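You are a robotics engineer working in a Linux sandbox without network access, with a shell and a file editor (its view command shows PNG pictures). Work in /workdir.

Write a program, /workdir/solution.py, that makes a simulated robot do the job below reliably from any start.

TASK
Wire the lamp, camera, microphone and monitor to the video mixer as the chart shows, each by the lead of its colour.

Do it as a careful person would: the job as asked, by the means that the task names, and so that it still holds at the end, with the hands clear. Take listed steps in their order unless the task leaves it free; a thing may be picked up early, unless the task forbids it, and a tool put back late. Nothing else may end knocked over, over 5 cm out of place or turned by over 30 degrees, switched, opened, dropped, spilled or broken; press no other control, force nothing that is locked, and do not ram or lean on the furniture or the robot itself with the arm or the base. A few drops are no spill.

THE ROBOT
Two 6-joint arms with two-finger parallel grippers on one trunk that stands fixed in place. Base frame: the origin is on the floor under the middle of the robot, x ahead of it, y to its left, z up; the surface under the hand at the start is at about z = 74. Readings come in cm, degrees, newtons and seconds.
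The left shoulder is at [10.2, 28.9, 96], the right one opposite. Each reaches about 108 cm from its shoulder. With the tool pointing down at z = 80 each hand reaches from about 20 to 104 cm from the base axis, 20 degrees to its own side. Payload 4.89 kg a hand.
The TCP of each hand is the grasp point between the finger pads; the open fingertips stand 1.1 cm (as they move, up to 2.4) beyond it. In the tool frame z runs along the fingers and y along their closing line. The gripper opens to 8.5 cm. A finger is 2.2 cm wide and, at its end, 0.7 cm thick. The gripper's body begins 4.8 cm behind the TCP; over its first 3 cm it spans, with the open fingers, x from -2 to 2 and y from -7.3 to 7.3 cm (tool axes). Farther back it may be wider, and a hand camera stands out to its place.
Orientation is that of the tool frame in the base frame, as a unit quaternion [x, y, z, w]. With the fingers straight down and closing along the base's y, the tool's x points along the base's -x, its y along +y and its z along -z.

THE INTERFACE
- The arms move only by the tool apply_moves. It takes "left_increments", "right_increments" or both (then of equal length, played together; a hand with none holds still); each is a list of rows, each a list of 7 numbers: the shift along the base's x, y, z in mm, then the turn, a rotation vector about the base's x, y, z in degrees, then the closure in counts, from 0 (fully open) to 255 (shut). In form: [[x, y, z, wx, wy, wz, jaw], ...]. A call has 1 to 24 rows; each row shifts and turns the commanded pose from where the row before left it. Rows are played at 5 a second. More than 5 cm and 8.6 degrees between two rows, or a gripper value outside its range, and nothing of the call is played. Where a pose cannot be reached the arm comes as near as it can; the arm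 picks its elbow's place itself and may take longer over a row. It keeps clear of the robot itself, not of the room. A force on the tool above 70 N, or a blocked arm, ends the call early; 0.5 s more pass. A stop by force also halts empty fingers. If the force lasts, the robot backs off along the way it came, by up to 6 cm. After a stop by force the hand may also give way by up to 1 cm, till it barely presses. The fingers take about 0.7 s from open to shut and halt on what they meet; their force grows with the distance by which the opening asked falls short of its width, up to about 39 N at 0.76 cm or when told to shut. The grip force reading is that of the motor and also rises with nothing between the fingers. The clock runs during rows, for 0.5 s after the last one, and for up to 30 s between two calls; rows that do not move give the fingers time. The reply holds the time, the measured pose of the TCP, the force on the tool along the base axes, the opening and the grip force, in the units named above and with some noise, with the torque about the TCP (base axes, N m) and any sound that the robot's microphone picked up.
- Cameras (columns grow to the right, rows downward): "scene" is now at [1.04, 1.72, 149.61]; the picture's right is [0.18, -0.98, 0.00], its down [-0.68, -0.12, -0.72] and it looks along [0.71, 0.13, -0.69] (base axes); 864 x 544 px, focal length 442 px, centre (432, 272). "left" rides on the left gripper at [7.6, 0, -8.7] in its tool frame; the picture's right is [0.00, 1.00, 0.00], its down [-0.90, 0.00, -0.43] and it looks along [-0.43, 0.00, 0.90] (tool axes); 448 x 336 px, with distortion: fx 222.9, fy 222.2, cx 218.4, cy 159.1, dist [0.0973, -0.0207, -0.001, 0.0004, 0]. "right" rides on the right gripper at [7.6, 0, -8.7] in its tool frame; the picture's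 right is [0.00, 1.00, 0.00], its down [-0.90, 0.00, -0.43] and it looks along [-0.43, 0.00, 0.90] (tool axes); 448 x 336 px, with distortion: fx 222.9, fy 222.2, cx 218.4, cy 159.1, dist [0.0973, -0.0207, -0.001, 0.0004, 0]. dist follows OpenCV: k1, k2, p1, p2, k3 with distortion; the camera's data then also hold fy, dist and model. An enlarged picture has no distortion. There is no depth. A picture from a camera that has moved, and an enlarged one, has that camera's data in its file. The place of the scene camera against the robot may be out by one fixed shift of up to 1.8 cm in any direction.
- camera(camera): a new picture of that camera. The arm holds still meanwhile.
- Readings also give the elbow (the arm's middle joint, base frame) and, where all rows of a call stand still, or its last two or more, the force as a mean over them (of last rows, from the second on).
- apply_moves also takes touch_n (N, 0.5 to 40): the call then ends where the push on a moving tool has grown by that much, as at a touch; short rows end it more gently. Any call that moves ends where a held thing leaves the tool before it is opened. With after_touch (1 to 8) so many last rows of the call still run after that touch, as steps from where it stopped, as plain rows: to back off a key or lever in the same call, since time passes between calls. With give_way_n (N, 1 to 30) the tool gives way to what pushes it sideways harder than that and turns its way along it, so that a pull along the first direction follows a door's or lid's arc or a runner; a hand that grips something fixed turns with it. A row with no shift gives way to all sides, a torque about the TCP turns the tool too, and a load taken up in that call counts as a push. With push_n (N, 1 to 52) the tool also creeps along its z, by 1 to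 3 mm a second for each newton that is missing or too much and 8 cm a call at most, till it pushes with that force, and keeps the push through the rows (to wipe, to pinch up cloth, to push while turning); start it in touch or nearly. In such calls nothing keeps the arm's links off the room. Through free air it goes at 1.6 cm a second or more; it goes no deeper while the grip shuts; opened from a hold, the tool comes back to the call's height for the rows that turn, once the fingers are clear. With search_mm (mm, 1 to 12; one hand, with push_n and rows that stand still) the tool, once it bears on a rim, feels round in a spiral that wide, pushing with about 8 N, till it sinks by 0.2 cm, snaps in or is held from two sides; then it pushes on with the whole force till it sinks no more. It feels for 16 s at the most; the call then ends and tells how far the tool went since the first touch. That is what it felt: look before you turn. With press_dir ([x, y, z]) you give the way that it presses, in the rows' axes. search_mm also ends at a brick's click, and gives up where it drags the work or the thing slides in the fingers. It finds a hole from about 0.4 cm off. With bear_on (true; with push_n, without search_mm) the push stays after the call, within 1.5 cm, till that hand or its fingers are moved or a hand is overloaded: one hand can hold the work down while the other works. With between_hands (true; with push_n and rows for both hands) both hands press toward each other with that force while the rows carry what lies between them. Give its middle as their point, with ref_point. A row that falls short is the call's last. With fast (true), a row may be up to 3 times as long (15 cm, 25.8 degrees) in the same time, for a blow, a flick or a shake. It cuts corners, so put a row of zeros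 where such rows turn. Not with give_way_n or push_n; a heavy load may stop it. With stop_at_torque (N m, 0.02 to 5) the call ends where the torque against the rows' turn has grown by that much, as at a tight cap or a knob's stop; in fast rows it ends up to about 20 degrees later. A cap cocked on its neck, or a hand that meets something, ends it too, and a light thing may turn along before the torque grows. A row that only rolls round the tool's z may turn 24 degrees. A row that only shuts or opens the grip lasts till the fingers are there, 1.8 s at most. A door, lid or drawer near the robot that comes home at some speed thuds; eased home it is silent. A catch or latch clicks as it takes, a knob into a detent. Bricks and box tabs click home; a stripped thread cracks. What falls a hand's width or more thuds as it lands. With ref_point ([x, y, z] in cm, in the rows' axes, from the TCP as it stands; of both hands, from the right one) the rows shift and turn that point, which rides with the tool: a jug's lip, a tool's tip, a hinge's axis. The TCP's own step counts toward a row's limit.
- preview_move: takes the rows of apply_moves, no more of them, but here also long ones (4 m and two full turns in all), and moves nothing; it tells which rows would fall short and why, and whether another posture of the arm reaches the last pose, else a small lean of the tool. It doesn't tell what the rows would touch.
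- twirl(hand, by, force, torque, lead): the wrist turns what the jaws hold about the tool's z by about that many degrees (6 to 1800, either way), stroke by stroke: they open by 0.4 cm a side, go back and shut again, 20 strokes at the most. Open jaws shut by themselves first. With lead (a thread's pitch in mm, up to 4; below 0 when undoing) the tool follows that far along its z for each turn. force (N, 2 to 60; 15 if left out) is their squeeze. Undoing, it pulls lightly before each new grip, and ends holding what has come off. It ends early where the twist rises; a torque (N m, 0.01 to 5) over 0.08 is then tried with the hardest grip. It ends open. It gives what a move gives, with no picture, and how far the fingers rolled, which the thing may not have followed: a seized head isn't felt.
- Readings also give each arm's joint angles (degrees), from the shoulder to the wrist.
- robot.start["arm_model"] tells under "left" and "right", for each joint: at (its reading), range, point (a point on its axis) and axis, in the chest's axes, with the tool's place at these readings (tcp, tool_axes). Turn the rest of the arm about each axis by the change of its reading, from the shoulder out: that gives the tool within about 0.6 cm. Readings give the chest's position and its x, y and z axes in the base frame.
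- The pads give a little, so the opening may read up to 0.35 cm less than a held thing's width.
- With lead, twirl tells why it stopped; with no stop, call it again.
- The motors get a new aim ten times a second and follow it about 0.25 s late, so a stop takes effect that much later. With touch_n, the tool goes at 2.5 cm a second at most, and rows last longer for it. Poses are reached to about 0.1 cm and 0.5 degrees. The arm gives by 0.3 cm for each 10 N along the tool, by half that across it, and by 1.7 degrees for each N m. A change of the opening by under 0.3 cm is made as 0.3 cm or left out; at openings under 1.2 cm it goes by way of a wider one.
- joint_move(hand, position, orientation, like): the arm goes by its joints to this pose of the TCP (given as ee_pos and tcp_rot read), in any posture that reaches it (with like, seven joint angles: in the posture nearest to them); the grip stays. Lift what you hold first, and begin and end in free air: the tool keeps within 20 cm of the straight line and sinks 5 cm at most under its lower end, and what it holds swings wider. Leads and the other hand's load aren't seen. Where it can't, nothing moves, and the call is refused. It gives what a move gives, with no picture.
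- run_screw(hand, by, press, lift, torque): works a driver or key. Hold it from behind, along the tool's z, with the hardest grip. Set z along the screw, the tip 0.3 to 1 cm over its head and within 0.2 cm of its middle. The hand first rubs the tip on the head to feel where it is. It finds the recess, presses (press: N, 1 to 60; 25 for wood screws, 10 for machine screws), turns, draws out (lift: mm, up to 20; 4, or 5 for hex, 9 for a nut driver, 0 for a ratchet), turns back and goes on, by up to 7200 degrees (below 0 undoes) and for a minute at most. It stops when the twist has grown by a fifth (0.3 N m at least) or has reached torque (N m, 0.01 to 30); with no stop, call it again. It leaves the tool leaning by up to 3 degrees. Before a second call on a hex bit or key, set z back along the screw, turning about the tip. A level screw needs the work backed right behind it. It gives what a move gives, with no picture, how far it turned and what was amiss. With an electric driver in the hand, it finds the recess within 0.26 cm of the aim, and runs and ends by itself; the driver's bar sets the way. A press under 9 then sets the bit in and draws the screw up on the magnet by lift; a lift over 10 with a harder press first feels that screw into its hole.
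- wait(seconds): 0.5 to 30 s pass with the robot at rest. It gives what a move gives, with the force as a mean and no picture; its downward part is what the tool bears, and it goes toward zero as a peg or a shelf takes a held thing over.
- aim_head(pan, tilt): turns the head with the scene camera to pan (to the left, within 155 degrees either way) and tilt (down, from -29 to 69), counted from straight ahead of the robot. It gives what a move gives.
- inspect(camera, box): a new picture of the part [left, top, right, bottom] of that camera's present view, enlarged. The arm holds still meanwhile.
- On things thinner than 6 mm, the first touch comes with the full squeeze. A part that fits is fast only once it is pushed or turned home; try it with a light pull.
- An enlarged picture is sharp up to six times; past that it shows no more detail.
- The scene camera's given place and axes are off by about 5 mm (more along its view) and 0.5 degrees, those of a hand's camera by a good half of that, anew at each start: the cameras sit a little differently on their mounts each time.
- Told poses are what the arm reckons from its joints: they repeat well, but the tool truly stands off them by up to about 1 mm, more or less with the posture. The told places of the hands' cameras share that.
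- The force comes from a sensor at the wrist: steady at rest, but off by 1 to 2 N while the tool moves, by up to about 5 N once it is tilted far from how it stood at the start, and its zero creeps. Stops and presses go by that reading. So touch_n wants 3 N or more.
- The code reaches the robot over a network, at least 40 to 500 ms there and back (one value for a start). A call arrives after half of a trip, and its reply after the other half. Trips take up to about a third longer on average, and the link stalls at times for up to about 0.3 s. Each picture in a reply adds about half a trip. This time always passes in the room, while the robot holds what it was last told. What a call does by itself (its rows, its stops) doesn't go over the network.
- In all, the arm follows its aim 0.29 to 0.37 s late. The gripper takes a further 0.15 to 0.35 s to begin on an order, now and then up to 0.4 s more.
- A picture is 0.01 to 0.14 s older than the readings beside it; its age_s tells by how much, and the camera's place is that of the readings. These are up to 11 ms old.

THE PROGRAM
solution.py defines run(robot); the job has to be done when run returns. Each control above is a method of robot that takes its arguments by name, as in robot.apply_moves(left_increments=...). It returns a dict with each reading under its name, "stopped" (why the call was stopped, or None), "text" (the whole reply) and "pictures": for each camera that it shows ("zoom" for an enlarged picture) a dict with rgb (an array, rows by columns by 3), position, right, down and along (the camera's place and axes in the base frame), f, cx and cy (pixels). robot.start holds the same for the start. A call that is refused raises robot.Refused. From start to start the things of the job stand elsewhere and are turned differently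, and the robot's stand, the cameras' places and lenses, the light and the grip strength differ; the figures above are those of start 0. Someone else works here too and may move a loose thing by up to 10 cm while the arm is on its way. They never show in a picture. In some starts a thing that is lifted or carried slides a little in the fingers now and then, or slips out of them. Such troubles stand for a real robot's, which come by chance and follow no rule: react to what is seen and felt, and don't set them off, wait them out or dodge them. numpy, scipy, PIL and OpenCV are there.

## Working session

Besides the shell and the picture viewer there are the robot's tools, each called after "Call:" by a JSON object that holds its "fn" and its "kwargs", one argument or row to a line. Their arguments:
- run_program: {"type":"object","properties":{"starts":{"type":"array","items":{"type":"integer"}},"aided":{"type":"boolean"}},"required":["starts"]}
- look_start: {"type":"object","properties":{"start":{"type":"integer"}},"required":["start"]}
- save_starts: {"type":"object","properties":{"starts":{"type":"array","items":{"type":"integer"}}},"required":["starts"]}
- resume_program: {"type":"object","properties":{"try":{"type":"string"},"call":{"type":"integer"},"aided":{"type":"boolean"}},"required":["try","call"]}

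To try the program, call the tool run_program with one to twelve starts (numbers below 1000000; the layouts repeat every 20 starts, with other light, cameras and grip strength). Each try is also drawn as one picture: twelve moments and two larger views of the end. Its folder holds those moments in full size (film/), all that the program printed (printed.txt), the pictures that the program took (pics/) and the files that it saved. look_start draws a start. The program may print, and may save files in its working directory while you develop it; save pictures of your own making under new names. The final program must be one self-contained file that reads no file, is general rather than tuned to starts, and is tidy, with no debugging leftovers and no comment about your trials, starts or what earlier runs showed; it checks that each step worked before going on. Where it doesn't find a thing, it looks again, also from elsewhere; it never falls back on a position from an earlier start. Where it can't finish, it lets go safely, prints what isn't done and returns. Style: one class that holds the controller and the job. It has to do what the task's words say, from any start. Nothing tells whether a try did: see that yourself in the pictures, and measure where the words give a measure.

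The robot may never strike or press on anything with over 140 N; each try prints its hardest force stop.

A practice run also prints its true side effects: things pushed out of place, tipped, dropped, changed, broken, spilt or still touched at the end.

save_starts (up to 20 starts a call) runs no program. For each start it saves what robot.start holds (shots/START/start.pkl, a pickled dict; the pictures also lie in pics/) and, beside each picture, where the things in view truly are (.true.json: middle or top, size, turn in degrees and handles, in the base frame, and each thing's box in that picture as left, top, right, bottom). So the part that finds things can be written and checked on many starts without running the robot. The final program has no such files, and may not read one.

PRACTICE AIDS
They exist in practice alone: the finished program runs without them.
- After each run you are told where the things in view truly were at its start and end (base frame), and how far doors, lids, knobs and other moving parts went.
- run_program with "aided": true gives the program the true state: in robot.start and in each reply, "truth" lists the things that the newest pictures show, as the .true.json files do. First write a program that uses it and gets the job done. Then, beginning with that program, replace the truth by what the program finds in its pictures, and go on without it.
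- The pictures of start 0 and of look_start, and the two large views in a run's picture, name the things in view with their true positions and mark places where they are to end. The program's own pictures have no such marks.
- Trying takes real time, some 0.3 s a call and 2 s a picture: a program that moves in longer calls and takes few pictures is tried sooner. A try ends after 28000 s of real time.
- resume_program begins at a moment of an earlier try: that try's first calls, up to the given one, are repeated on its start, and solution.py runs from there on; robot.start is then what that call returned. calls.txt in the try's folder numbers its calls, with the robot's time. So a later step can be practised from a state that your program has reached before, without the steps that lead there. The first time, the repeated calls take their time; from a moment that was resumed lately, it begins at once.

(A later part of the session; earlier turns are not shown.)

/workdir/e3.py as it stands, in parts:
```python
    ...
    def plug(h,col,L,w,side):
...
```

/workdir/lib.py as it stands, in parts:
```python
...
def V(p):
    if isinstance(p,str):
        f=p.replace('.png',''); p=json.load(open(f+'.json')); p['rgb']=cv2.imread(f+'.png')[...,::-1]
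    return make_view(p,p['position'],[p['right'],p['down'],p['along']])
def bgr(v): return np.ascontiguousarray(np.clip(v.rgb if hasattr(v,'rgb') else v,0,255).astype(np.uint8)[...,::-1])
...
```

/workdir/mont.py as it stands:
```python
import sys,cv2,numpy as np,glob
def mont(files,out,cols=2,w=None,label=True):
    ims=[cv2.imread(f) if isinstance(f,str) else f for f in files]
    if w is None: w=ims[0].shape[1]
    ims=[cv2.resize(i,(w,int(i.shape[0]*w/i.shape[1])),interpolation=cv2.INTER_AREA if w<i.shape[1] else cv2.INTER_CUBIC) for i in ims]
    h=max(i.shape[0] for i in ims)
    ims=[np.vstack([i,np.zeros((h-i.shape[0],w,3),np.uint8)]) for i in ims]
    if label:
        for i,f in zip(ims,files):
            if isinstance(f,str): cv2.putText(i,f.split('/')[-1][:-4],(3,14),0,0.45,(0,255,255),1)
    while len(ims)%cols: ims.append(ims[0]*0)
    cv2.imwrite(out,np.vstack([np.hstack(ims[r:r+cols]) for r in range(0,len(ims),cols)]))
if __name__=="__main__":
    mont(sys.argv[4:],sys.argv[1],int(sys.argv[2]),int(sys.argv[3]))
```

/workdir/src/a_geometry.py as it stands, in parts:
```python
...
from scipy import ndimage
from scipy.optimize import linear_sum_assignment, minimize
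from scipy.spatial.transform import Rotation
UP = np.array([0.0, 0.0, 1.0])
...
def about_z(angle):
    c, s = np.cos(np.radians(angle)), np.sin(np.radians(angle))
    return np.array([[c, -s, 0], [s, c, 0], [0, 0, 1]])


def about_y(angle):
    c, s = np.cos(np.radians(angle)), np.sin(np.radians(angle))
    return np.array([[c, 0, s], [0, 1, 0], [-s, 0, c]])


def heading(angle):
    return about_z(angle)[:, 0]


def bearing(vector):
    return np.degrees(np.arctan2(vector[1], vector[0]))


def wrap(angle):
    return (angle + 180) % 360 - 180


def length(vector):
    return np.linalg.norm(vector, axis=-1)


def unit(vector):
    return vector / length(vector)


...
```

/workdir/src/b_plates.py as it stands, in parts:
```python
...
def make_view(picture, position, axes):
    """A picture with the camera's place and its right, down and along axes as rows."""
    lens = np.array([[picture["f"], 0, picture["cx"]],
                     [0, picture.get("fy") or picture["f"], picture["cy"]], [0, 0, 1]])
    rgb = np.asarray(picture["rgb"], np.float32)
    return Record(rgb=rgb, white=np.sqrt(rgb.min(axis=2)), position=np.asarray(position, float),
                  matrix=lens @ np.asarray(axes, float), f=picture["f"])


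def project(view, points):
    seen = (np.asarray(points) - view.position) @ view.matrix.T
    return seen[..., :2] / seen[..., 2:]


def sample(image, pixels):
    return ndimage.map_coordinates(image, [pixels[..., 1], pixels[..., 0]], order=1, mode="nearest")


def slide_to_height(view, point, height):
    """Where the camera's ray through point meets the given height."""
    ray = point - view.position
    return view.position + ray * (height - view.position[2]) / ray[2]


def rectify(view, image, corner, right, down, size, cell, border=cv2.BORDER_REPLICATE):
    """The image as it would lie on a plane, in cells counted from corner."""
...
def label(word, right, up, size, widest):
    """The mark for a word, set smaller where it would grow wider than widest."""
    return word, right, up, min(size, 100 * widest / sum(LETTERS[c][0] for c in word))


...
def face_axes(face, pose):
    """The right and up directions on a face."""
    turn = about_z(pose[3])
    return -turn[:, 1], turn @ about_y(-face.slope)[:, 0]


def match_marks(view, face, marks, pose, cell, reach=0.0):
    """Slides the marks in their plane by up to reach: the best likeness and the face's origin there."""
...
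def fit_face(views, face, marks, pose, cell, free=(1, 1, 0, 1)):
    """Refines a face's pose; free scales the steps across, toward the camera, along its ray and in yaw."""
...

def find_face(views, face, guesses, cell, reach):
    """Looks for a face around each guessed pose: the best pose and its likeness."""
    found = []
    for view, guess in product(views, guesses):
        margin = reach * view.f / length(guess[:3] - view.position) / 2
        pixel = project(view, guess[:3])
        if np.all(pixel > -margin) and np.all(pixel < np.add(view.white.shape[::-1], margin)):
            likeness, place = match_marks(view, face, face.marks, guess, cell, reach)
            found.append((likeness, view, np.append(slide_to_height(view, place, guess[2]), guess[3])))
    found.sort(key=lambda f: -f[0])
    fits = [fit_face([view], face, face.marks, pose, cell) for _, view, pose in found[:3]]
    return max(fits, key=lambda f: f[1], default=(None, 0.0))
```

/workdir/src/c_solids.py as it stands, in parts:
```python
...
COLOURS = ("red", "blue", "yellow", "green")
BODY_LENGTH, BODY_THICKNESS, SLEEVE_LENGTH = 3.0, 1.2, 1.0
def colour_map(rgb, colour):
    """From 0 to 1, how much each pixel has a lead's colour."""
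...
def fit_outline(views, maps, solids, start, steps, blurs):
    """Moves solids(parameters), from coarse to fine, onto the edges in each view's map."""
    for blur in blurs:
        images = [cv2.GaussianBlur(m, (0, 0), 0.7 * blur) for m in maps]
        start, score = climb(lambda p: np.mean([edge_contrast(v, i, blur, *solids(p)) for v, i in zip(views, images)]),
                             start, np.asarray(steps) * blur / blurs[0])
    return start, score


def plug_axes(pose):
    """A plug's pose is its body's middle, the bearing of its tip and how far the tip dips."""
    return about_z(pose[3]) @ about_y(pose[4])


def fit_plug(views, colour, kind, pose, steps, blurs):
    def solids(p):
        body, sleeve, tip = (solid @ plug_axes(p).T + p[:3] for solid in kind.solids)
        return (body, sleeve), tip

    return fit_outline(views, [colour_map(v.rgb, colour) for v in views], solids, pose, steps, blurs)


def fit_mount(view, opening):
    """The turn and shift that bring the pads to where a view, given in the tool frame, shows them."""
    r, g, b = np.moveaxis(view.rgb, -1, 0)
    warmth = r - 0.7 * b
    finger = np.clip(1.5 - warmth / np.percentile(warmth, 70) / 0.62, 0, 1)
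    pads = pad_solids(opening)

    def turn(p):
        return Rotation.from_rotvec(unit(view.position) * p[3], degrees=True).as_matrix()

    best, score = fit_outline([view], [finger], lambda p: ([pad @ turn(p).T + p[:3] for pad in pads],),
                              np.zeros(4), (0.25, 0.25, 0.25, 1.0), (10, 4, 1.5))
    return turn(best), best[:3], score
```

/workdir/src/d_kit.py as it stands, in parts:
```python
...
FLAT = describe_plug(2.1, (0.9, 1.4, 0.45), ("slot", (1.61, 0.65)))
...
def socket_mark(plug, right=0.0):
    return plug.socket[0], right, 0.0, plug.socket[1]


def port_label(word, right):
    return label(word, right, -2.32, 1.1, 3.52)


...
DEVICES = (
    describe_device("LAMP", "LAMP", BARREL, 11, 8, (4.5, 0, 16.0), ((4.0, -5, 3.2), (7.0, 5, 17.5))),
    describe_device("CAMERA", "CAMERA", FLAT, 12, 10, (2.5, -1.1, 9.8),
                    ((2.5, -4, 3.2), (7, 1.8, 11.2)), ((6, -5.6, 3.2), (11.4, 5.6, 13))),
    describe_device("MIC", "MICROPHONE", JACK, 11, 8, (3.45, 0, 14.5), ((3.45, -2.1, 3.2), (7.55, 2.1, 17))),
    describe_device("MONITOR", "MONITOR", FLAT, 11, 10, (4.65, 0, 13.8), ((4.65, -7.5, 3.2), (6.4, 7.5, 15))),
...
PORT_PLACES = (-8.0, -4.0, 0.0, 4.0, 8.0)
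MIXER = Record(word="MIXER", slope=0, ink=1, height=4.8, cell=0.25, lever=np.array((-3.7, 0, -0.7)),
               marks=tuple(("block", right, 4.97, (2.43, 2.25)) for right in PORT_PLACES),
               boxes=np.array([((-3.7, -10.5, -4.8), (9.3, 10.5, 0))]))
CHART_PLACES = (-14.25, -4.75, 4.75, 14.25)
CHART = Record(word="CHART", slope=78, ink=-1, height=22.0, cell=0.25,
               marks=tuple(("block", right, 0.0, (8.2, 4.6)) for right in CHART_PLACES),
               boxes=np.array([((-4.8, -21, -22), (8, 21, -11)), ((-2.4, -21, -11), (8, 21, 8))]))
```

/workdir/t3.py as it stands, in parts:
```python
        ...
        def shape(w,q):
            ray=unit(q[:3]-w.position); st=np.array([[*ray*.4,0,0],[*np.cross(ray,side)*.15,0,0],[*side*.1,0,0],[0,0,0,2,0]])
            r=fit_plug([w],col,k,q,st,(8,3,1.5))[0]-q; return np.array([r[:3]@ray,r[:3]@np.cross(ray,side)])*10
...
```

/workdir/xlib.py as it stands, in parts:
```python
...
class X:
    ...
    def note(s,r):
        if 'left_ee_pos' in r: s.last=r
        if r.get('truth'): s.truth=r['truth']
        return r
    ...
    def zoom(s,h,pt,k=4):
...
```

View /workdir/my/a.png

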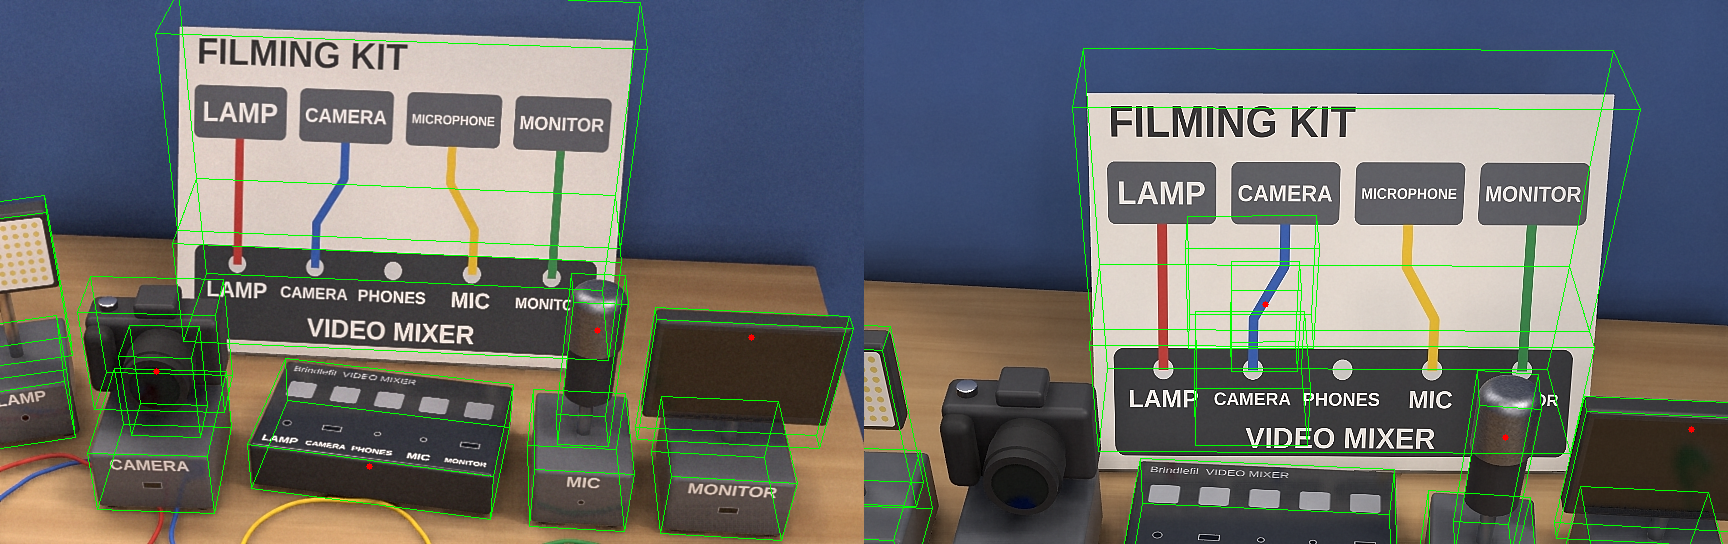

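```bash
cd /workdir && python3 - <<'EOF'
s=open('src/d_kit.py').read()
s=s.replace("height=22.0","height=23.5").replace("(8.2, 4.6)","(8.3, 4.55)").replace("(-4.8, -21, -22)","(-5, -21, -23.5)").replace("(2.5, -1.1, 9.8)","(2.5, -1.1, 10.0)")
open('src/d_kit.py','w').write(s)
s=open('src/b_plates.py').read()
s=s.replace("def find_face(views, face, guesses, cell, reach):","def find_face(views, face, marks, guesses, cell, reach, possible=lambda place: True):")
s=s.replace("""            likeness, place = match_marks(view, face, face.marks, guess, cell, reach)
            found.append((likeness, view, np.append(slide_to_height(view, place, guess[2]), guess[3])))
""","""            likeness, place = match_marks(view, face, marks, guess, cell, reach)
            place = slide_to_height(view, place, guess[2])
            if possible(place):
                found.append((likeness, view, np.append(place, guess[3])))
""").replace("fit_face([view], face, face.marks, pose, cell) for _, view, pose in found[:3]","fit_face([view], face, marks, pose, cell) for _, view, pose in found[:4]")
s=s.replace("matrix=lens @ np.asarray(axes, float), f=picture[\"f\"])","axes=np.asarray(axes, float), matrix=lens @ np.asarray(axes, float), f=picture[\"f\"])\n\n\ndef told_axes(picture):\n    return Rotation.from_matrix([picture[\"right\"], picture[\"down\"], picture[\"along\"]]).as_matrix()")
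open('src/b_plates.py','w').write(s)
s=open('src/c_solids.py').read()
s=s.replace("""    def solids(p):
        body, sleeve, tip = (solid @ plug_axes(p).T + p[:3] for solid in kind.solids)
        return (body, sleeve), tip
""","""    def solids(p, view):
        axes = plug_axes(p)
        body, sleeve, tip = (solid @ axes.T + p[:3] for solid in kind.solids)
        return (body, sleeve), tip if (view.position - p[:3]) @ axes[:, 0] > BODY_LENGTH / 2 else None
""").replace("*solids(p))","*solids(p, v))").replace("solids(parameters), from","solids(parameters, view), from").replace("lambda p: ([pad","lambda p, _: ([pad")
open('src/c_solids.py','w').write(s)
EOF
cat > src/e_arm.py <<'EOF'
# ---------------------------------------------------------------- the arms
# A hand's pose is (x, y, z, yaw, lean, spin): the fingers point down, swung toward yaw by lean.
# Without spin the hand's camera is on the side away from yaw. Yaw and spin count on past a full turn.

SIDES = {"left": 1, "right": -1}
PARKED = {"left": np.array([38.0, 58, 103, 0, 0, 0]), "right": np.array([38.0, -56, 103, 0, 0, 0])}
FULL_OPENING, PAD_REACH, PAD_HALF_WIDTH = 8.5, 2.4, 1.1
STIFFNESS = 33.0


def tool_axes(pose):
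    return about_z(pose[3]) @ about_y(-pose[4]) @ about_z(pose[5]) @ np.diag([-1.0, 1, -1])


def shifted(pose, shift):
    return np.concatenate([pose[:3] + shift, pose[3:]])


def jaw_counts(opening):
    return int(np.clip(round(253 - opening * 253 / FULL_OPENING), 0, 255)) if opening else 255


def stepped(poses, shift, turn):
    """The way from the first pose through the others, in steps of at most shift and turn."""
    for a, b in zip(poses, poses[1:]):
        yaw, lean, spin = (b - a)[3:]
        swing = abs(yaw + spin) + abs(spin) * np.radians(max(abs(a[4]), abs(b[4])))
        count = max(1, int(np.ceil(max(length((b - a)[:3]) / shift, np.hypot(swing, lean) / turn))))
        yield from (a + (b - a) * (k + 1) / count for k in range(count))


@lru_cache(maxsize=None)
def hand_balls(opening):
    """Balls (x, y, z, radius) in the tool frame that cover the hand behind its fingertips."""
    half = opening / 2
    sided = [(0, half + 0.6, -0.2, 1.1), (0, half + 1.0, -2.2, 1.7), (0, 3 + half / 2, -4.8, 2.1),
             (0, 4.2 + half / 5, -7.8, 2.3), (8.1, 1.1, -9.8, 2.4)]
    middle = [(0, 0, -6.5, 2.2), (-4.2, 0, -10, 2.2), *((0, 0, -z, 4.3) for z in (12, 16, 20)),
              (0, 0, -24, 5), (0, 0, -27, 4.5)]
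    return np.array(middle + sided + [(x, -y, z, r) for x, y, z, r in sided], float)


def arm_balls(hand, pose, opening):
    """Balls that cover the hand and forearm at a pose, and the wrist's roll; None where it is out of reach."""
    side, axes = SIDES[hand], tool_axes(pose)
    shoulder, wrist = np.array([6.0, 42.0 * side, 96.0]), pose[:3] - 24.21 * axes[:, 2]
    spread = length((wrist - shoulder)[:2])
    if spread < 22:
        return None
    ahead = heading(bearing(wrist - shoulder) + side * np.degrees(np.arcsin(13.39 / spread)))
    across = np.cross(UP, ahead)
    if abs(axes[:, 2] @ across) > 0.9:
        return None
    link = unit(np.cross(axes[:, 2], across))
    knuckle = wrist - 10 * link + 12.7 * side * across
    out, rise = (knuckle - shoulder) @ ahead, (knuckle - shoulder)[2]
    span = np.hypot(out, rise)
    if not 22 < span < 80.8:
        return None
    raised = np.arctan2(rise, out) + np.arccos((span ** 2 + 42.5 ** 2 - 39.2 ** 2) / (2 * span * 42.5))
    elbow = shoulder + 42.5 * (np.cos(raised) * ahead + np.sin(raised) * UP)
    links = np.vstack([np.linspace(wrist - 10 * link, knuckle, 3), np.linspace(knuckle, elbow, 7)[1:]])
    balls = hand_balls(opening).copy()
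    balls[:, :3] = balls[:, :3] @ axes.T + pose[:3]
    roll = np.degrees(np.arctan2(-axes[:, 0] @ np.cross(link, axes[:, 2]), -axes[:, 0] @ link))
    return np.vstack([balls, np.column_stack([links, np.full(len(links), 5.2)])]), roll


def unwound(hand, pose):
    """The same pose with its yaw counted so that the wrist stays within its range."""
    straight = bearing(pose[:2] - (6, 42 * SIDES[hand])) + 12 * SIDES[hand]
    arm = arm_balls(hand, pose, 0)
    turns = round((pose[3] + pose[5] - straight - (arm[1] if arm else 0)) / 360)
    return pose - (0, 0, 0, 360 * turns, 0, 0)


def box_gap(balls, pose, boxes):
    local = ((balls[:, :3] - pose[:3]) @ about_z(pose[3]))[:, None]
    outside = np.maximum(np.maximum(boxes[:, 0] - local, local - boxes[:, 1]), 0)
    return np.min(length(outside) - balls[:, 3:])


def ball_gap(some, others):
    return np.min(length(some[:, None, :3] - others[:, :3]) - some[:, 3:] - others[:, 3])


def grip_pose(hand, plug, toward_tip, lean, floor):
    """The hand on a plug, its camera toward the tip or the cable, leaning toward the cable, the pads down to floor."""
    c, s = np.cos(np.radians(lean)), np.sin(np.radians(lean))
    ahead = min(1.25 - PAD_REACH * s - PAD_HALF_WIDTH * c, -PAD_REACH * s)
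    place = plug[:3] + ahead * heading(plug[3])
    height = floor + PAD_REACH * c + PAD_HALF_WIDTH * abs(s)
    return unwound(hand, np.array([*place[:2], height, plug[3] + 180 * toward_tip, -lean if toward_tip else lean, 0]))


EOF
cat > src/f_job.py <<'EOF'
# ---------------------------------------------------------------- the job

class Wiring:
    """Looks at the table, does the next thing that is needed, and looks again, till all is plugged in."""

    GRID_CORNER, GRID_CELL, GRID_SIZE = np.array([110.0, 75.0]), 0.125, (1120, 640)
    LEAD_SPAN = 29.0

    def __init__(self, robot):
        self.robot = robot
        self.reading = robot.start
        self.table = 74.0
        self.aim, self.commanded, self.opening, self.cameras, self.mounts = {}, {}, {}, {}, {}
        for hand in SIDES:
            position, axes = self.commanded[hand] = self.measured(hand)
            picture = robot.start["pictures"][hand]
            self.cameras[hand] = make_view(picture, (picture["position"] - position) @ axes, told_axes(picture) @ axes)
            self.mounts[hand] = np.eye(3), np.zeros(3)
            self.aim[hand] = np.array([*position, 0, 0, 0])
            self.opening[hand] = FULL_OPENING
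        picture = robot.start["pictures"]["scene"]
        self.cameras["scene"] = make_view(picture, picture["position"], told_axes(picture))
        self.scene_error = np.zeros(6)
        self.things = {thing.word: thing for thing in (CHART, MIXER, *DEVICES)}
        self.marks = {word: thing.marks for word, thing in self.things.items()}
        self.poses, self.colours, self.ports = {}, {}, {}
        self.leads, self.room = {}, None
        self.held = dict.fromkeys(SIDES)
        self.home = set()
        self.setbacks = {}
        self.sounds = []
        self.dice = np.random.default_rng(0)

    # ------------------------------------------------------------ moving

    def measured(self, hand):
        return (np.array(self.reading[hand + "_ee_pos"], float),
                Rotation.from_quat(self.reading[hand + "_tcp_rot"]).as_matrix())

    def force(self, hand):
        return np.array(self.reading[hand + "_force"], float)

    def move(self, hand, *poses, pace=4.0, rest=0, **options):
        """Takes the hand through the poses; False if a touch ended the move."""
        path = list(stepped([self.aim[hand], *poses], pace, 7.5))
        path += [path[-1] if path else self.aim[hand]] * rest
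        for first in range(0, len(path), 24):
            part, rows = [self.aim[hand], *path[first:first + 24]], []
            position, axes = self.commanded[hand]
            for pose in part[1:]:
                turn = Rotation.from_matrix(tool_axes(pose) @ axes.T).as_rotvec(degrees=True)
                turn *= min(1, 8.5 / (length(turn) + 1e-9))
                shift = (pose[:3] - position) * min(1, 4.9 / (length(pose[:3] - position) + 1e-9))
                rows.append([*(shift * 10).tolist(), *turn.tolist(), jaw_counts(self.opening[hand])])
                position, axes = position + shift, Rotation.from_rotvec(turn, degrees=True).as_matrix() @ axes
            self.reading = self.robot.apply_moves(**{hand + "_increments": rows}, **options)
            self.sounds += [line for line in self.reading["text"].splitlines() if line.startswith("heard")]
            self.aim[hand], self.commanded[hand] = part[-1], (position, axes)
            stopped = self.reading["stopped"]
            reached, reached_axes = self.measured(hand)
            if stopped or length(reached - position) > 1.5:
                nearest = min(stepped(part, 0.05, 0.5), key=lambda p: length(p[:3] - reached)
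                              + 5 * np.linalg.norm(tool_axes(p) - reached_axes))
                if stopped:
                    self.aim[hand], self.commanded[hand] = nearest, (nearest[:3], tool_axes(nearest))
                    if "measured" in stopped:
                        self.commanded[hand] = reached, reached_axes
                    elif "as was asked" in stopped:
                        return False
                raise RuntimeError(f"the {hand} hand did not get there: {stopped}")
        return True

    def set_jaw(self, hand, opening):
        self.opening[hand] = opening
        self.move(hand, rest=2)
        return self.reading[hand + "_grip_width"]

    def clearance(self, hand, poses, opening, others=None, enough=-np.inf):
        """The least gap between the arm and anything else on the way through the poses."""
        least, last_roll = np.inf, None
        for pose in stepped(poses, 2.5, 12) if len(poses) > 1 else poses:
            arm = arm_balls(hand, pose, round(opening))
            if arm is None or abs(arm[1]) > 173 or (last_roll is not None and abs(arm[1] - last_roll) > 90):
                return -np.inf
            balls, last_roll = arm
            least = min(least, np.min(balls[:, 2] - balls[:, 3]) - self.table,
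                        *(box_gap(balls, at, self.things[word].boxes) for word, at in self.poses.items()),
                        np.inf if others is None else ball_gap(balls, others) - 1.5)
            if least < enough:
                break
        return least

    def route(self, hand, start, goal, opening, heights=(0, 16, 25), others=None):
        """Poses that lead clear of everything from start to goal, or None."""
        need = min(2.0, *(self.clearance(hand, [pose], opening, others) - 0.15 for pose in (start, goal)))
        if need == -np.inf:
            return None
        ways = []
        for height, first, second, turned in product(heights, (0, 5, 11), (0, 5, 11), (None, 0, 1)):
            a, b = (shifted(pose, (-back, 0, max(0, self.table + height - pose[2])))
                    for pose, back in ((start, first), (goal, second)))
            corner = [] if turned is None else [np.concatenate([(a, b)[turned][:3], (b, a)[turned][3:]])]
            way = np.array([start, a, *corner, b, goal])
            way = way[np.append(True, length(np.diff(way, axis=0)) > 1e-6)]
            ways.append((length(np.diff(way[:, :3], axis=0)).sum() + len(corner), len(ways), list(way)))
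        return next((way[1:] for _, _, way in sorted(ways)
                     if self.clearance(hand, way, opening, others, need) >= need), None)

    def travel(self, hand, goal, opening=None, others=None, heights=(14, 20, 26)):
        """Takes an empty hand to goal, over the leads and around the things."""
        opening = self.opening[hand] if opening is None else opening
        way = self.route(hand, self.aim[hand], goal, max(opening, self.opening[hand]), heights, others)
        if way is None:
            raise RuntimeError(f"no clear way for the {hand} hand")
        self.opening[hand] = opening
        self.move(hand, *way, rest=1)

    def park(self, *hands):
        for hand in hands or SIDES:
            if length(self.aim[hand] - PARKED[hand]) > 0.1:
                self.travel(hand, PARKED[hand], heights=(20, 26))

    # ------------------------------------------------------------ looking

    def look(self, camera, point, span):
        """An enlarged view of about span across at point; a hand's view also holds itself in the tool frame."""
        lens = self.cameras[camera]
        if camera in SIDES:
            point = (point - self.aim[camera][:3]) @ tool_axes(self.aim[camera])
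        size = np.array(lens.white.shape[::-1])
        half = size / 2 * np.clip(span * lens.f / ((point - lens.position) @ lens.axes[2]) / size[0], 1 / 6, 0.95)
        middle = np.clip(project(lens, point), half, size - half)
        box = [int(round(v)) for v in (*(middle - half), *(middle + half))]
        picture = self.robot.inspect(camera=camera, box=box)["pictures"]["zoom"]
        if camera == "scene":
            turn = Rotation.from_rotvec(self.scene_error[3:], degrees=True).as_matrix()
            return make_view(picture, picture["position"] + self.scene_error[:3], told_axes(picture) @ turn)
        turn, shift = self.mounts[camera]
        axes = told_axes(picture).T @ lens.axes
        place = (lens.position - shift) @ turn
        view = make_view(picture, picture["position"] + axes @ (place - lens.position), lens.axes @ turn @ axes.T)
        view.tool = picture["position"] - axes @ lens.position, axes
        return view

    def search(self, word, views, xs, ys):
        """Looks for a thing around the given places in scene views."""
        thing = self.things[word]
        yaws = range(-30, 31, 10) if thing.slope == 90 else range(-25, 26, 5)
        guesses = [np.array([x, y, self.table + thing.height, yaw]) for x, y, yaw in product(xs, ys, yaws)]

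        def before_chart(place):
            chart = self.poses["CHART"]
            ahead, aside, _ = (place - chart[:3]) @ about_z(chart[3])
            return ahead < -10 or abs(aside) > 24

        pose, likeness = find_face(views, thing, thing.marks, guesses, thing.cell, 9,
                                   lambda place: thing is CHART or before_chart(place))
        self.note('search', word, pose, likeness)  #DEV
        if likeness > (0.8 if thing is MIXER else 0.64):
            self.poses[word] = pose
            return True
        return False

    def find_things(self):
        """Finds the chart, the mixer and the devices with the scene camera, turning the head if need be."""
        for pan in (None, 0, 25, -25):
            if pan is not None:
                self.robot.aim_head(pan=pan, tilt=42)
                picture = self.robot.camera(camera="scene")["pictures"]["scene"]
                self.cameras["scene"] = make_view(picture, picture["position"], told_axes(picture))
            aside = pan or 0
            if not self.colours:
                view = self.look("scene", np.array([100, 3 + aside, self.table + 18]), 75)
                if self.search("CHART", [view], range(88, 121, 8), range(aside - 21, aside + 28, 16)):
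                    self.read_chart(view)
            if self.colours:
                views = [self.look("scene", np.array([80, y + aside, self.table + 4]), 58) for y in (35, 6, -22)]
                for word in self.things.keys() - self.poses.keys():
                    self.search(word, views, range(66, 97, 6), range(aside - 34, aside + 48, 16))
                if len(self.poses) == len(self.things):
                    return
        raise RuntimeError("not found: " + ", ".join(sorted(self.things.keys() - self.poses.keys()) or ["CHART"]))

    def read_words(self, view, word, mark, words, places, cell):
        """Which of the places on a face bears each word, or None if one is illegible."""
        likeness = np.array([[match_marks(view, self.things[word], (mark(w, place),), self.poses[word], cell,
                                          4 * cell)[0] for place in places] for w in words])
        rows, columns = linear_sum_assignment(-likeness)
        self.note('words', word, columns, likeness[rows, columns])  #DEV
        return [places[k] for k in columns] if likeness[rows, columns].min() > 0.5 else None

    def read_chart(self, view):
        """Takes each device's colour from the line that leaves its box on the chart."""
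        pose = self.poses["CHART"]
        places = self.read_words(view, "CHART", lambda word, place: label(word, place, 0.0, 2.3, 7.3),
                                 [device.title for device in DEVICES], CHART_PLACES, 0.13)
        right, up = face_axes(CHART, pose)
        colours = []
        for place in places or ():
            patch = rectify(view, view.rgb, pose[:3] + right * (place - 1) - up * 2.8, right, -up, (20, 15), 0.1)
            colours.append(max(COLOURS, key=lambda colour: colour_map(patch, colour).sum()))
        if len(set(colours)) == len(DEVICES):
            self.colours = {device.word: colour for device, colour in zip(DEVICES, colours)}

    def hands_for(self, place):
        return sorted(SIDES, key=lambda hand: -SIDES[hand] * (place[1] - 2))

    def calibrate_hand(self, hand):
        """Learns how a hand's camera sits on its mount from the open pads, seen against the table."""
        for back, aside in ((22, 4), (22, 16), (25, 10)):
            place = self.poses["MIXER"][:3] + (-back, SIDES[hand] * aside, 10)
            self.travel(hand, np.array([*place, 0, -12, 0]), FULL_OPENING)
            view = self.look(hand, place, 14)
            position, axes = view.tool
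            view.position, view.matrix = (view.position - position) @ axes, view.matrix @ axes
            turn, shift, score = fit_mount(view, self.reading[hand + "_grip_width"])
            self.note('mount', hand, shift, score)  #DEV
            if score > 0.2 and length(shift) < 1.2:
                self.mounts[hand] = turn, shift
                return
        raise RuntimeError(f"the {hand} camera does not show the fingers clearly")

    def close_views(self, hand, word):
        """Views of a thing's printed face from an empty hand, each from another place."""
        pose = self.poses[word]
        if word == "MIXER":
            stands = (-7, 0, 13, 0, 15), (-12, 0, 12, 0, 32), (-3, 0, 15, 0, 0), (-8, 5, 14, -25, 20)
        else:
            stands = ((-6, 0, 7, 0, 20), (-6, 2, 8, -15, 20), (-6, -2, 8, 15, 20), (-7, 4, 9, -25, 20),
                      (-7, -4, 9, 25, 20), (-10, 0, 10, 0, 25), (-14, 0, 15, 0, 25))
        for *offset, turn, lean in stands:
            stand = np.array([*(pose[:3] + about_z(pose[3]) @ offset), pose[3] + turn, lean, 0])
            if self.clearance(hand, [stand], FULL_OPENING) > 2.5:
                self.travel(hand, stand, FULL_OPENING)
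                yield self.look(hand, pose[:3], 26 if word == "MIXER" else 15)

    def sight(self, hand, word):
        """Measures a thing's pose from near by."""
        thing, marks = self.things[word], self.marks[word]
        for view in self.close_views(hand, word):
            guesses = [self.poses[word] + (0, 0, 0, turn) for turn in (0, -3, 3)]
            pose, likeness = find_face([view], thing, marks, guesses, 0.13, 3.5)
            if pose is not None:
                pose, likeness = fit_face([view], thing, marks, pose, 0.06)
                self.note('sight', word, pose, pose - self.poses[word], likeness)  #DEV
            if likeness > (0.45 if thing is MIXER else 0.6):
                self.poses[word] = pose
                return
        raise RuntimeError(f"the {word} is not where it was seen")

    def read_mixer(self, hand):
        """Reads the names of the mixer's ports; the spacing of its print gives the table's height."""
        words = [device.word for device in DEVICES]
        for view in self.close_views(hand, "MIXER"):
            pose, likeness = find_face([view], MIXER, MIXER.marks, [self.poses["MIXER"]], MIXER.cell, 5)
            if likeness < 0.6:
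                continue
            self.poses["MIXER"] = fit_face([view], MIXER, MIXER.marks, pose, 0.12, (1, 1, 1, 1))[0]
            places = self.read_words(view, "MIXER", port_label, words, PORT_PLACES, 0.07)
            if places:
                self.ports = dict(zip(words, places))
                marks = tuple(mark for device, place in zip(DEVICES, places)
                              for mark in (port_label(device.word, place), socket_mark(device.plug, place)))
                pose, likeness = fit_face([view], MIXER, marks, self.poses["MIXER"], 0.06, (1, 1, 1, 1))
                self.note('mixer', pose, likeness)  #DEV
                if likeness > 0.6:
                    self.marks["MIXER"], self.poses["MIXER"], self.table = marks, pose, pose[2] - MIXER.height
                    return
        raise RuntimeError("the mixer's ports are not legible")

    def get_bearings(self):
        """Finds everything, calibrates the hands' cameras, and brings the scene camera in line with them."""
        self.park()
        self.find_things()
        eye = self.cameras["scene"].position
        rays = {word: unit(pose[:3] - eye) for word, pose in self.poses.items() if word != "CHART"}
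        for hand in SIDES:
            self.calibrate_hand(hand)
            if not self.ports:
                self.read_mixer(hand)
            for device in sorted(DEVICES, key=lambda d: abs(self.poses[d.word][1])):
                if self.hands_for(self.poses[device.word])[0] == hand:
                    self.poses[device.word][2] = self.table + device.height
                    self.sight(hand, device.word)
            self.park(hand)

        def misfit(error):
            turn = Rotation.from_rotvec(error[3:], degrees=True).as_matrix()
            misses = [unit(self.poses[word][:3] - eye - error[:3]) - ray @ turn for word, ray in rays.items()]
            return np.concatenate([np.ravel(misses) / 0.001, error[:3] / 1.2, error[3:] / 0.5])

        self.scene_error = least_squares(misfit, np.zeros(6)).x
        self.note('scene', self.scene_error, misfit(self.scene_error))  #DEV

    # ------------------------------------------------------------ surveying the leads

    def cells(self, points):
        return (self.GRID_CORNER - np.asarray(points)[..., :2])[..., ::-1] / self.GRID_CELL

    def places(self, rows, columns):
        return self.GRID_CORNER - np.stack([rows, columns], axis=-1) * self.GRID_CELL

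    def from_above(self, view, image):
        corner = np.append(self.GRID_CORNER, self.table + 0.3)
        return rectify(view, image, corner, -heading(90), -heading(0), self.GRID_SIZE, self.GRID_CELL,
                       cv2.BORDER_CONSTANT)

    def socket(self, word, in_mixer):
        """The place of a lead's socket, and the direction into it."""
        pose = self.poses["MIXER" if in_mixer else word]
        if in_mixer:
            return pose[:3] - heading(pose[3] + 90) * self.ports[word], -UP
        return pose[:3].copy(), heading(pose[3])

    def survey(self):
        """Updates where the things, the loose plugs and the cables are, and which plugs are still in."""
        self.park()
        row = np.array([self.poses[device.word] for device in DEVICES])
        views = [self.look("scene", np.array([row[:, 0].mean() - 7, y, self.table]), 68)
                 for y in (row[:, 1].max() - 10, row[:, 1].min() + 10)]
        for thing in (MIXER, *DEVICES):
            self.track(thing, views)
        wood = 0
        for view in views:
            r, g, b = np.moveaxis(view.rgb, -1, 0)
            warmth = (r - b) / (r + 30)
            wood = np.maximum(wood, self.from_above(view, np.float32((warmth > 0.2) & (warmth < 0.55) & (g > 0.6 * r)
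                                                                     & (r > 0.5 * np.percentile(r, 80)))))
        tints = {word: [colour_map(view.rgb, colour) for view in views] for word, colour in self.colours.items()}
        self.leads = {word: Record(map=self.lead_map(views, tints[word])) for word in self.colours}
        cables = np.max([lead.map for lead in self.leads.values()], axis=0)
        wood = cv2.morphologyEx(np.uint8(np.maximum(wood, cables) > 0.5), cv2.MORPH_CLOSE, np.ones((15, 15)))
        parts, _ = ndimage.label(cv2.morphologyEx(wood, cv2.MORPH_OPEN, np.ones((15, 15))))
        self.room = ndimage.distance_transform_edt(parts == 1 + np.argmax(np.bincount(parts.ravel(), minlength=2)[1:]))
        self.room *= self.GRID_CELL
        for word, lead in self.leads.items():
            lead.others = np.max([other.map for other in self.leads.values() if other is not lead], axis=0)
            seated = self.seated_plugs(word, views, tints[word])
            lead.plugs = self.loose_plugs(word, views, seated)
            lead.pinned_by = [] if len(seated) == 2 else self.pinning_things(lead, seated)
            self.note('lead', word, lead.plugs, lead.pinned_by)  #DEV
        self.dump(views)  #DEV

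    def track(self, thing, views):
        """Follows a thing that has been pushed or moved."""
        pose, marks = self.poses[thing.word], self.marks[thing.word]
        likeness, place, view = max(((*match_marks(v, thing, marks, pose, 0.13, 1.0), v) for v in views),
                                    key=lambda found: found[0])
        if likeness < 0.55:
            self.search(thing.word, views, pose[0] + np.array([-7, 0, 7]), pose[1] + np.array([-7, 7]))
        elif length(place - pose[:3]) > 0.3:
            self.poses[thing.word] = np.append(slide_to_height(view, place, pose[2]), pose[3])
        if likeness < 0.6 or length(place - pose[:3]) > 0.3: self.note('track', thing.word, likeness, self.poses[thing.word] - pose)  #DEV

    def lead_map(self, views, tints):
        """A colour as seen from above, without patches too broad to be a lead."""
        seen = np.max([self.from_above(view, tint) for view, tint in zip(views, tints)], axis=0)
        broad = cv2.erode(np.uint8(cv2.blur(seen, (5, 5)) > 0.25), cv2.getStructuringElement(cv2.MORPH_ELLIPSE, (31, 31)))
        return seen * (cv2.dilate(broad, np.ones((43, 43))) == 0)

    def seated_plugs(self, word, views, tints):
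        """Checks that a lead's plugs still stand in their sockets; where those show in the view from above."""
        seated = []
        for in_mixer in (False, True):
            if (word, in_mixer) in self.home:
                place, inward = self.socket(word, in_mixer)
                body = place - np.outer(np.linspace(0.3, 2.7, 7), inward)
                shown = 0
                for view, tint in zip(views, tints):
                    pixels = project(view, body)
                    if np.all(pixels > 0) and np.all(pixels < view.white.shape[::-1]):
                        shown = max(shown, sample(tint, pixels).mean())
                if shown < 0.7: self.note('seated?', word, in_mixer, shown)  #DEV
                if shown > 0.25:
                    seated.append(slide_to_height(views[0], body[3], self.table + 0.3))
                else:
                    self.home.discard((word, in_mixer))
        return seated

    def loose_plugs(self, word, views, seated):
        """The poses of a lead's plugs that lie on the table."""
        lead, kind, found = self.leads[word], self.things[word].plug, []
        bulk = cv2.GaussianBlur(lead.map, (0, 0), 0.6 / self.GRID_CELL)
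        rows, columns = np.nonzero((bulk > 0.42) & (bulk == cv2.dilate(bulk, np.ones((21, 21)))))
        for k in np.argsort(-bulk[rows, columns])[:6 * (len(seated) < 2)]:
            place = np.append(self.places(rows[k], columns[k]), self.table + 0.3)
            if any(length(place - spot) < 2.5 for spot in seated) or self.depth_behind_fronts(place) > 6:
                continue
            view = min(views, key=lambda v: length(project(v, place) - np.divide(v.white.shape[::-1], 2)))
            place = slide_to_height(view, place, self.table + BODY_THICKNESS / 2)
            view = cropped(view, place, 70)
            star = np.array([[place + heading(a) * r for r in (1.2, 1.6, 2.0, -1.2, -1.6, -2.0)] for a in range(0, 180, 10)])
            axis = 10 * np.argmax(sample(colour_map(view.rgb, self.colours[word]), project(view, star)).sum(axis=1))
            turns = range(0, 360, 45 if kind is FLAT else 180)
            fits = [fit_plug([view], self.colours[word], kind, [*place, axis + turn, 0], (0.2, 0.2, 0, 10, 0), (3, 1.5))
                    for turn in turns]
            pose, score = max(fits, key=lambda fit: fit[1] + 0.15 * self.tail_evidence(view, word, fit[0]))
            if score < 0.42: self.note('weak plug', word, pose, score)  #DEV
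            if score > 0.27 and all(length(pose[:3] - other[:3]) > 1.1 for _, other in found):
                found.append((score, pose))
        return [pose for _, pose in sorted(found, key=lambda f: -f[0])[:2 - len(seated)]]

    def tail_evidence(self, view, word, plug):
        """How much more of the lead's colour there is at the cable's end of a plug than at its tip."""
        ends = plug[:3] + np.outer((-2.2, -2.6, -3.0, 2.2, 2.6, 3.0), heading(plug[3]))
        tint = sample(colour_map(view.rgb, self.colours[word]), project(view, ends))
        return tint[:3].mean() - tint[3:].mean()

    def depth_behind_fronts(self, place):
        """How far a place lies behind the front of the thing that is nearest to it sideways."""
        thing = min((MIXER, *DEVICES), key=lambda t: abs(self.poses[t.word][1] - place[1]) - t.boxes[0, 1, 1])
        return place[0] - self.poses[thing.word][0] - thing.boxes[0, 0, 0]

    def pinning_things(self, lead, seated):
        """The things under whose front edge a lead's cable vanishes, and where it does."""
        own = np.uint8(lead.map > 0.35)
        bridged = cv2.dilate(own, np.ones((3, 3))) | (cv2.dilate(own, np.ones((17, 17)))
                                                      & cv2.dilate(np.uint8(lead.others > 0.35), np.ones((5, 5))))
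        parts, _ = ndimage.label(bridged)
        ends = {int(ndimage.map_coordinates(parts, self.cells(end)[::-1, None], order=0)[0])
                for end in (*lead.plugs, *seated)}
        lead.cable = self.places(*np.nonzero(own & np.isin(parts, list(ends - {0}))))
        if len(ends) == 1 and len(lead.plugs) + len(seated) == 2:
            return []
        pinning = []
        for thing in (MIXER, *DEVICES):
            pose, (low, high) = self.poses[thing.word], thing.boxes[0]
            depth, aside = ((lead.cable - pose[:2]) @ about_z(pose[3])[:2, :2] - (low[0], 0)).T
            at_edge = (np.abs(depth) < 0.45) & (np.abs(aside) < high[1] - 0.6)
            at_edge &= [all(length(point - spot[:2]) > 3 for spot in seated) for point in lead.cable]
            if at_edge.sum() >= 3:
                pinning.append((thing.word, lead.cable[at_edge].mean(axis=0)))
        return pinning

EOF
sed -i 's/from scipy.optimize import linear_sum_assignment, minimize/from scipy.optimize import least_squares, linear_sum_assignment, minimize/' src/a_geometry.py
python3 - <<'EOF'
s=open('/workdir/src/b_plates.py').read()
s=s.replace('''def sample(image, pixels):''','''def cropped(view, point, half):
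    """The part of a view within half pixels of point."""
    left, top = np.clip(project(view, point) - half, 0, np.subtract(view.white.shape[::-1], 2 * half)).astype(int)
    part = np.s_[top:top + 2 * half, left:left + 2 * half]
    matrix = np.array([[1, 0, -left], [0, 1, -top], [0, 0, 1]]) @ view.matrix
    return Record(rgb=view.rgb[part], white=view.white[part], position=view.position, matrix=matrix, f=view.f)


def sample(image, pixels):''')
open('/workdir/src/b_plates.py','w').write(s)
EOF
cat > t5.py <<'EOF'
from lib import *
import sys
TR=pickle.load(open('truth.pkl','rb')); ims=[]
def overlay(w,views):
    im=np.max([w.from_above(v,v.rgb) for v in views],axis=0); im[w.room==0]*=.55; im=bgr(im)
    for word,l in w.leads.items():
        for p in l.plugs: cv2.arrowedLine(im,tuple(w.cells(p).astype(int)),tuple(w.cells(p[:3]+heading(p[3])*5).astype(int)),(0,0,0),2,tipLength=.3)
        for t,q in l.pinned_by: cv2.circle(im,tuple(w.cells(q).astype(int)),12,(255,0,255),2)
    return im[100:560,80:1000]
for n in range(200,212):
    w=Wiring(Record(start=pickle.load(open(f'shots/{n%20}/start.pkl','rb'))))
    w.note=lambda *a:a[0] in('weak plug','track') and print(n,*a); w.dump=lambda v:ims.append(overlay(w,v))
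    r=sorted(glob.glob(f'runs/01[134]_start{n}'))[-1]; fs=sorted(glob.glob(r+'/pics/*zoom.png')); vs=[V(f) for f in (fs[2:5] if '011_' in r else fs[:3])]
    assert w.search('CHART',vs[2:],range(88,121,8),range(-21,28,16)); w.read_chart(vs[2]); assert list(w.colours.values())==list(COLOURS)
    t=time.time()
    for word in list(w.things)[1:]: assert w.search(word,vs,range(66,97,6),range(-34,48,16)),word
    it=iter(vs); w.look=lambda *a:next(it); w.park=lambda:0; t1=time.time(); w.survey()
    e=[]
    for word,l in w.leads.items():
        for p in l.plugs:
            q=min([q for q in TR[n%20]['plugs'] if w.colours[word] in q['name']],key=lambda q:length(q['centre']-p[:3])); e.append([*(p[:2]-q['centre'][:2]),wrap(p[3]-q['yaw']+90)])
    e=np.array(e); print(n,len(e),np.abs(e-[*np.median(e,0)[:2],0]).max(0),[(k,[a for a,_ in l.pinned_by]) for k,l in w.leads.items() if l.pinned_by],round(t1-t,1),round(time.time()-t1,1))
mont(ims,'my/a.png',3,620)
EOF
python3 t5.py
```

```text
Traceback (most recent call last):
  File "/workdir/t5.py", line 14, in <module>
    assert w.search('CHART',vs[2:],range(88,121,8),range(-21,28,16)); w.read_chart(vs[2]); assert list(w.colours.values())==list(COLOURS)
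                                                                                                  ^^^^^^^^^^^^^^^^^^^^^^^^^^^^^^^^^^^^^^^
AssertionError
```

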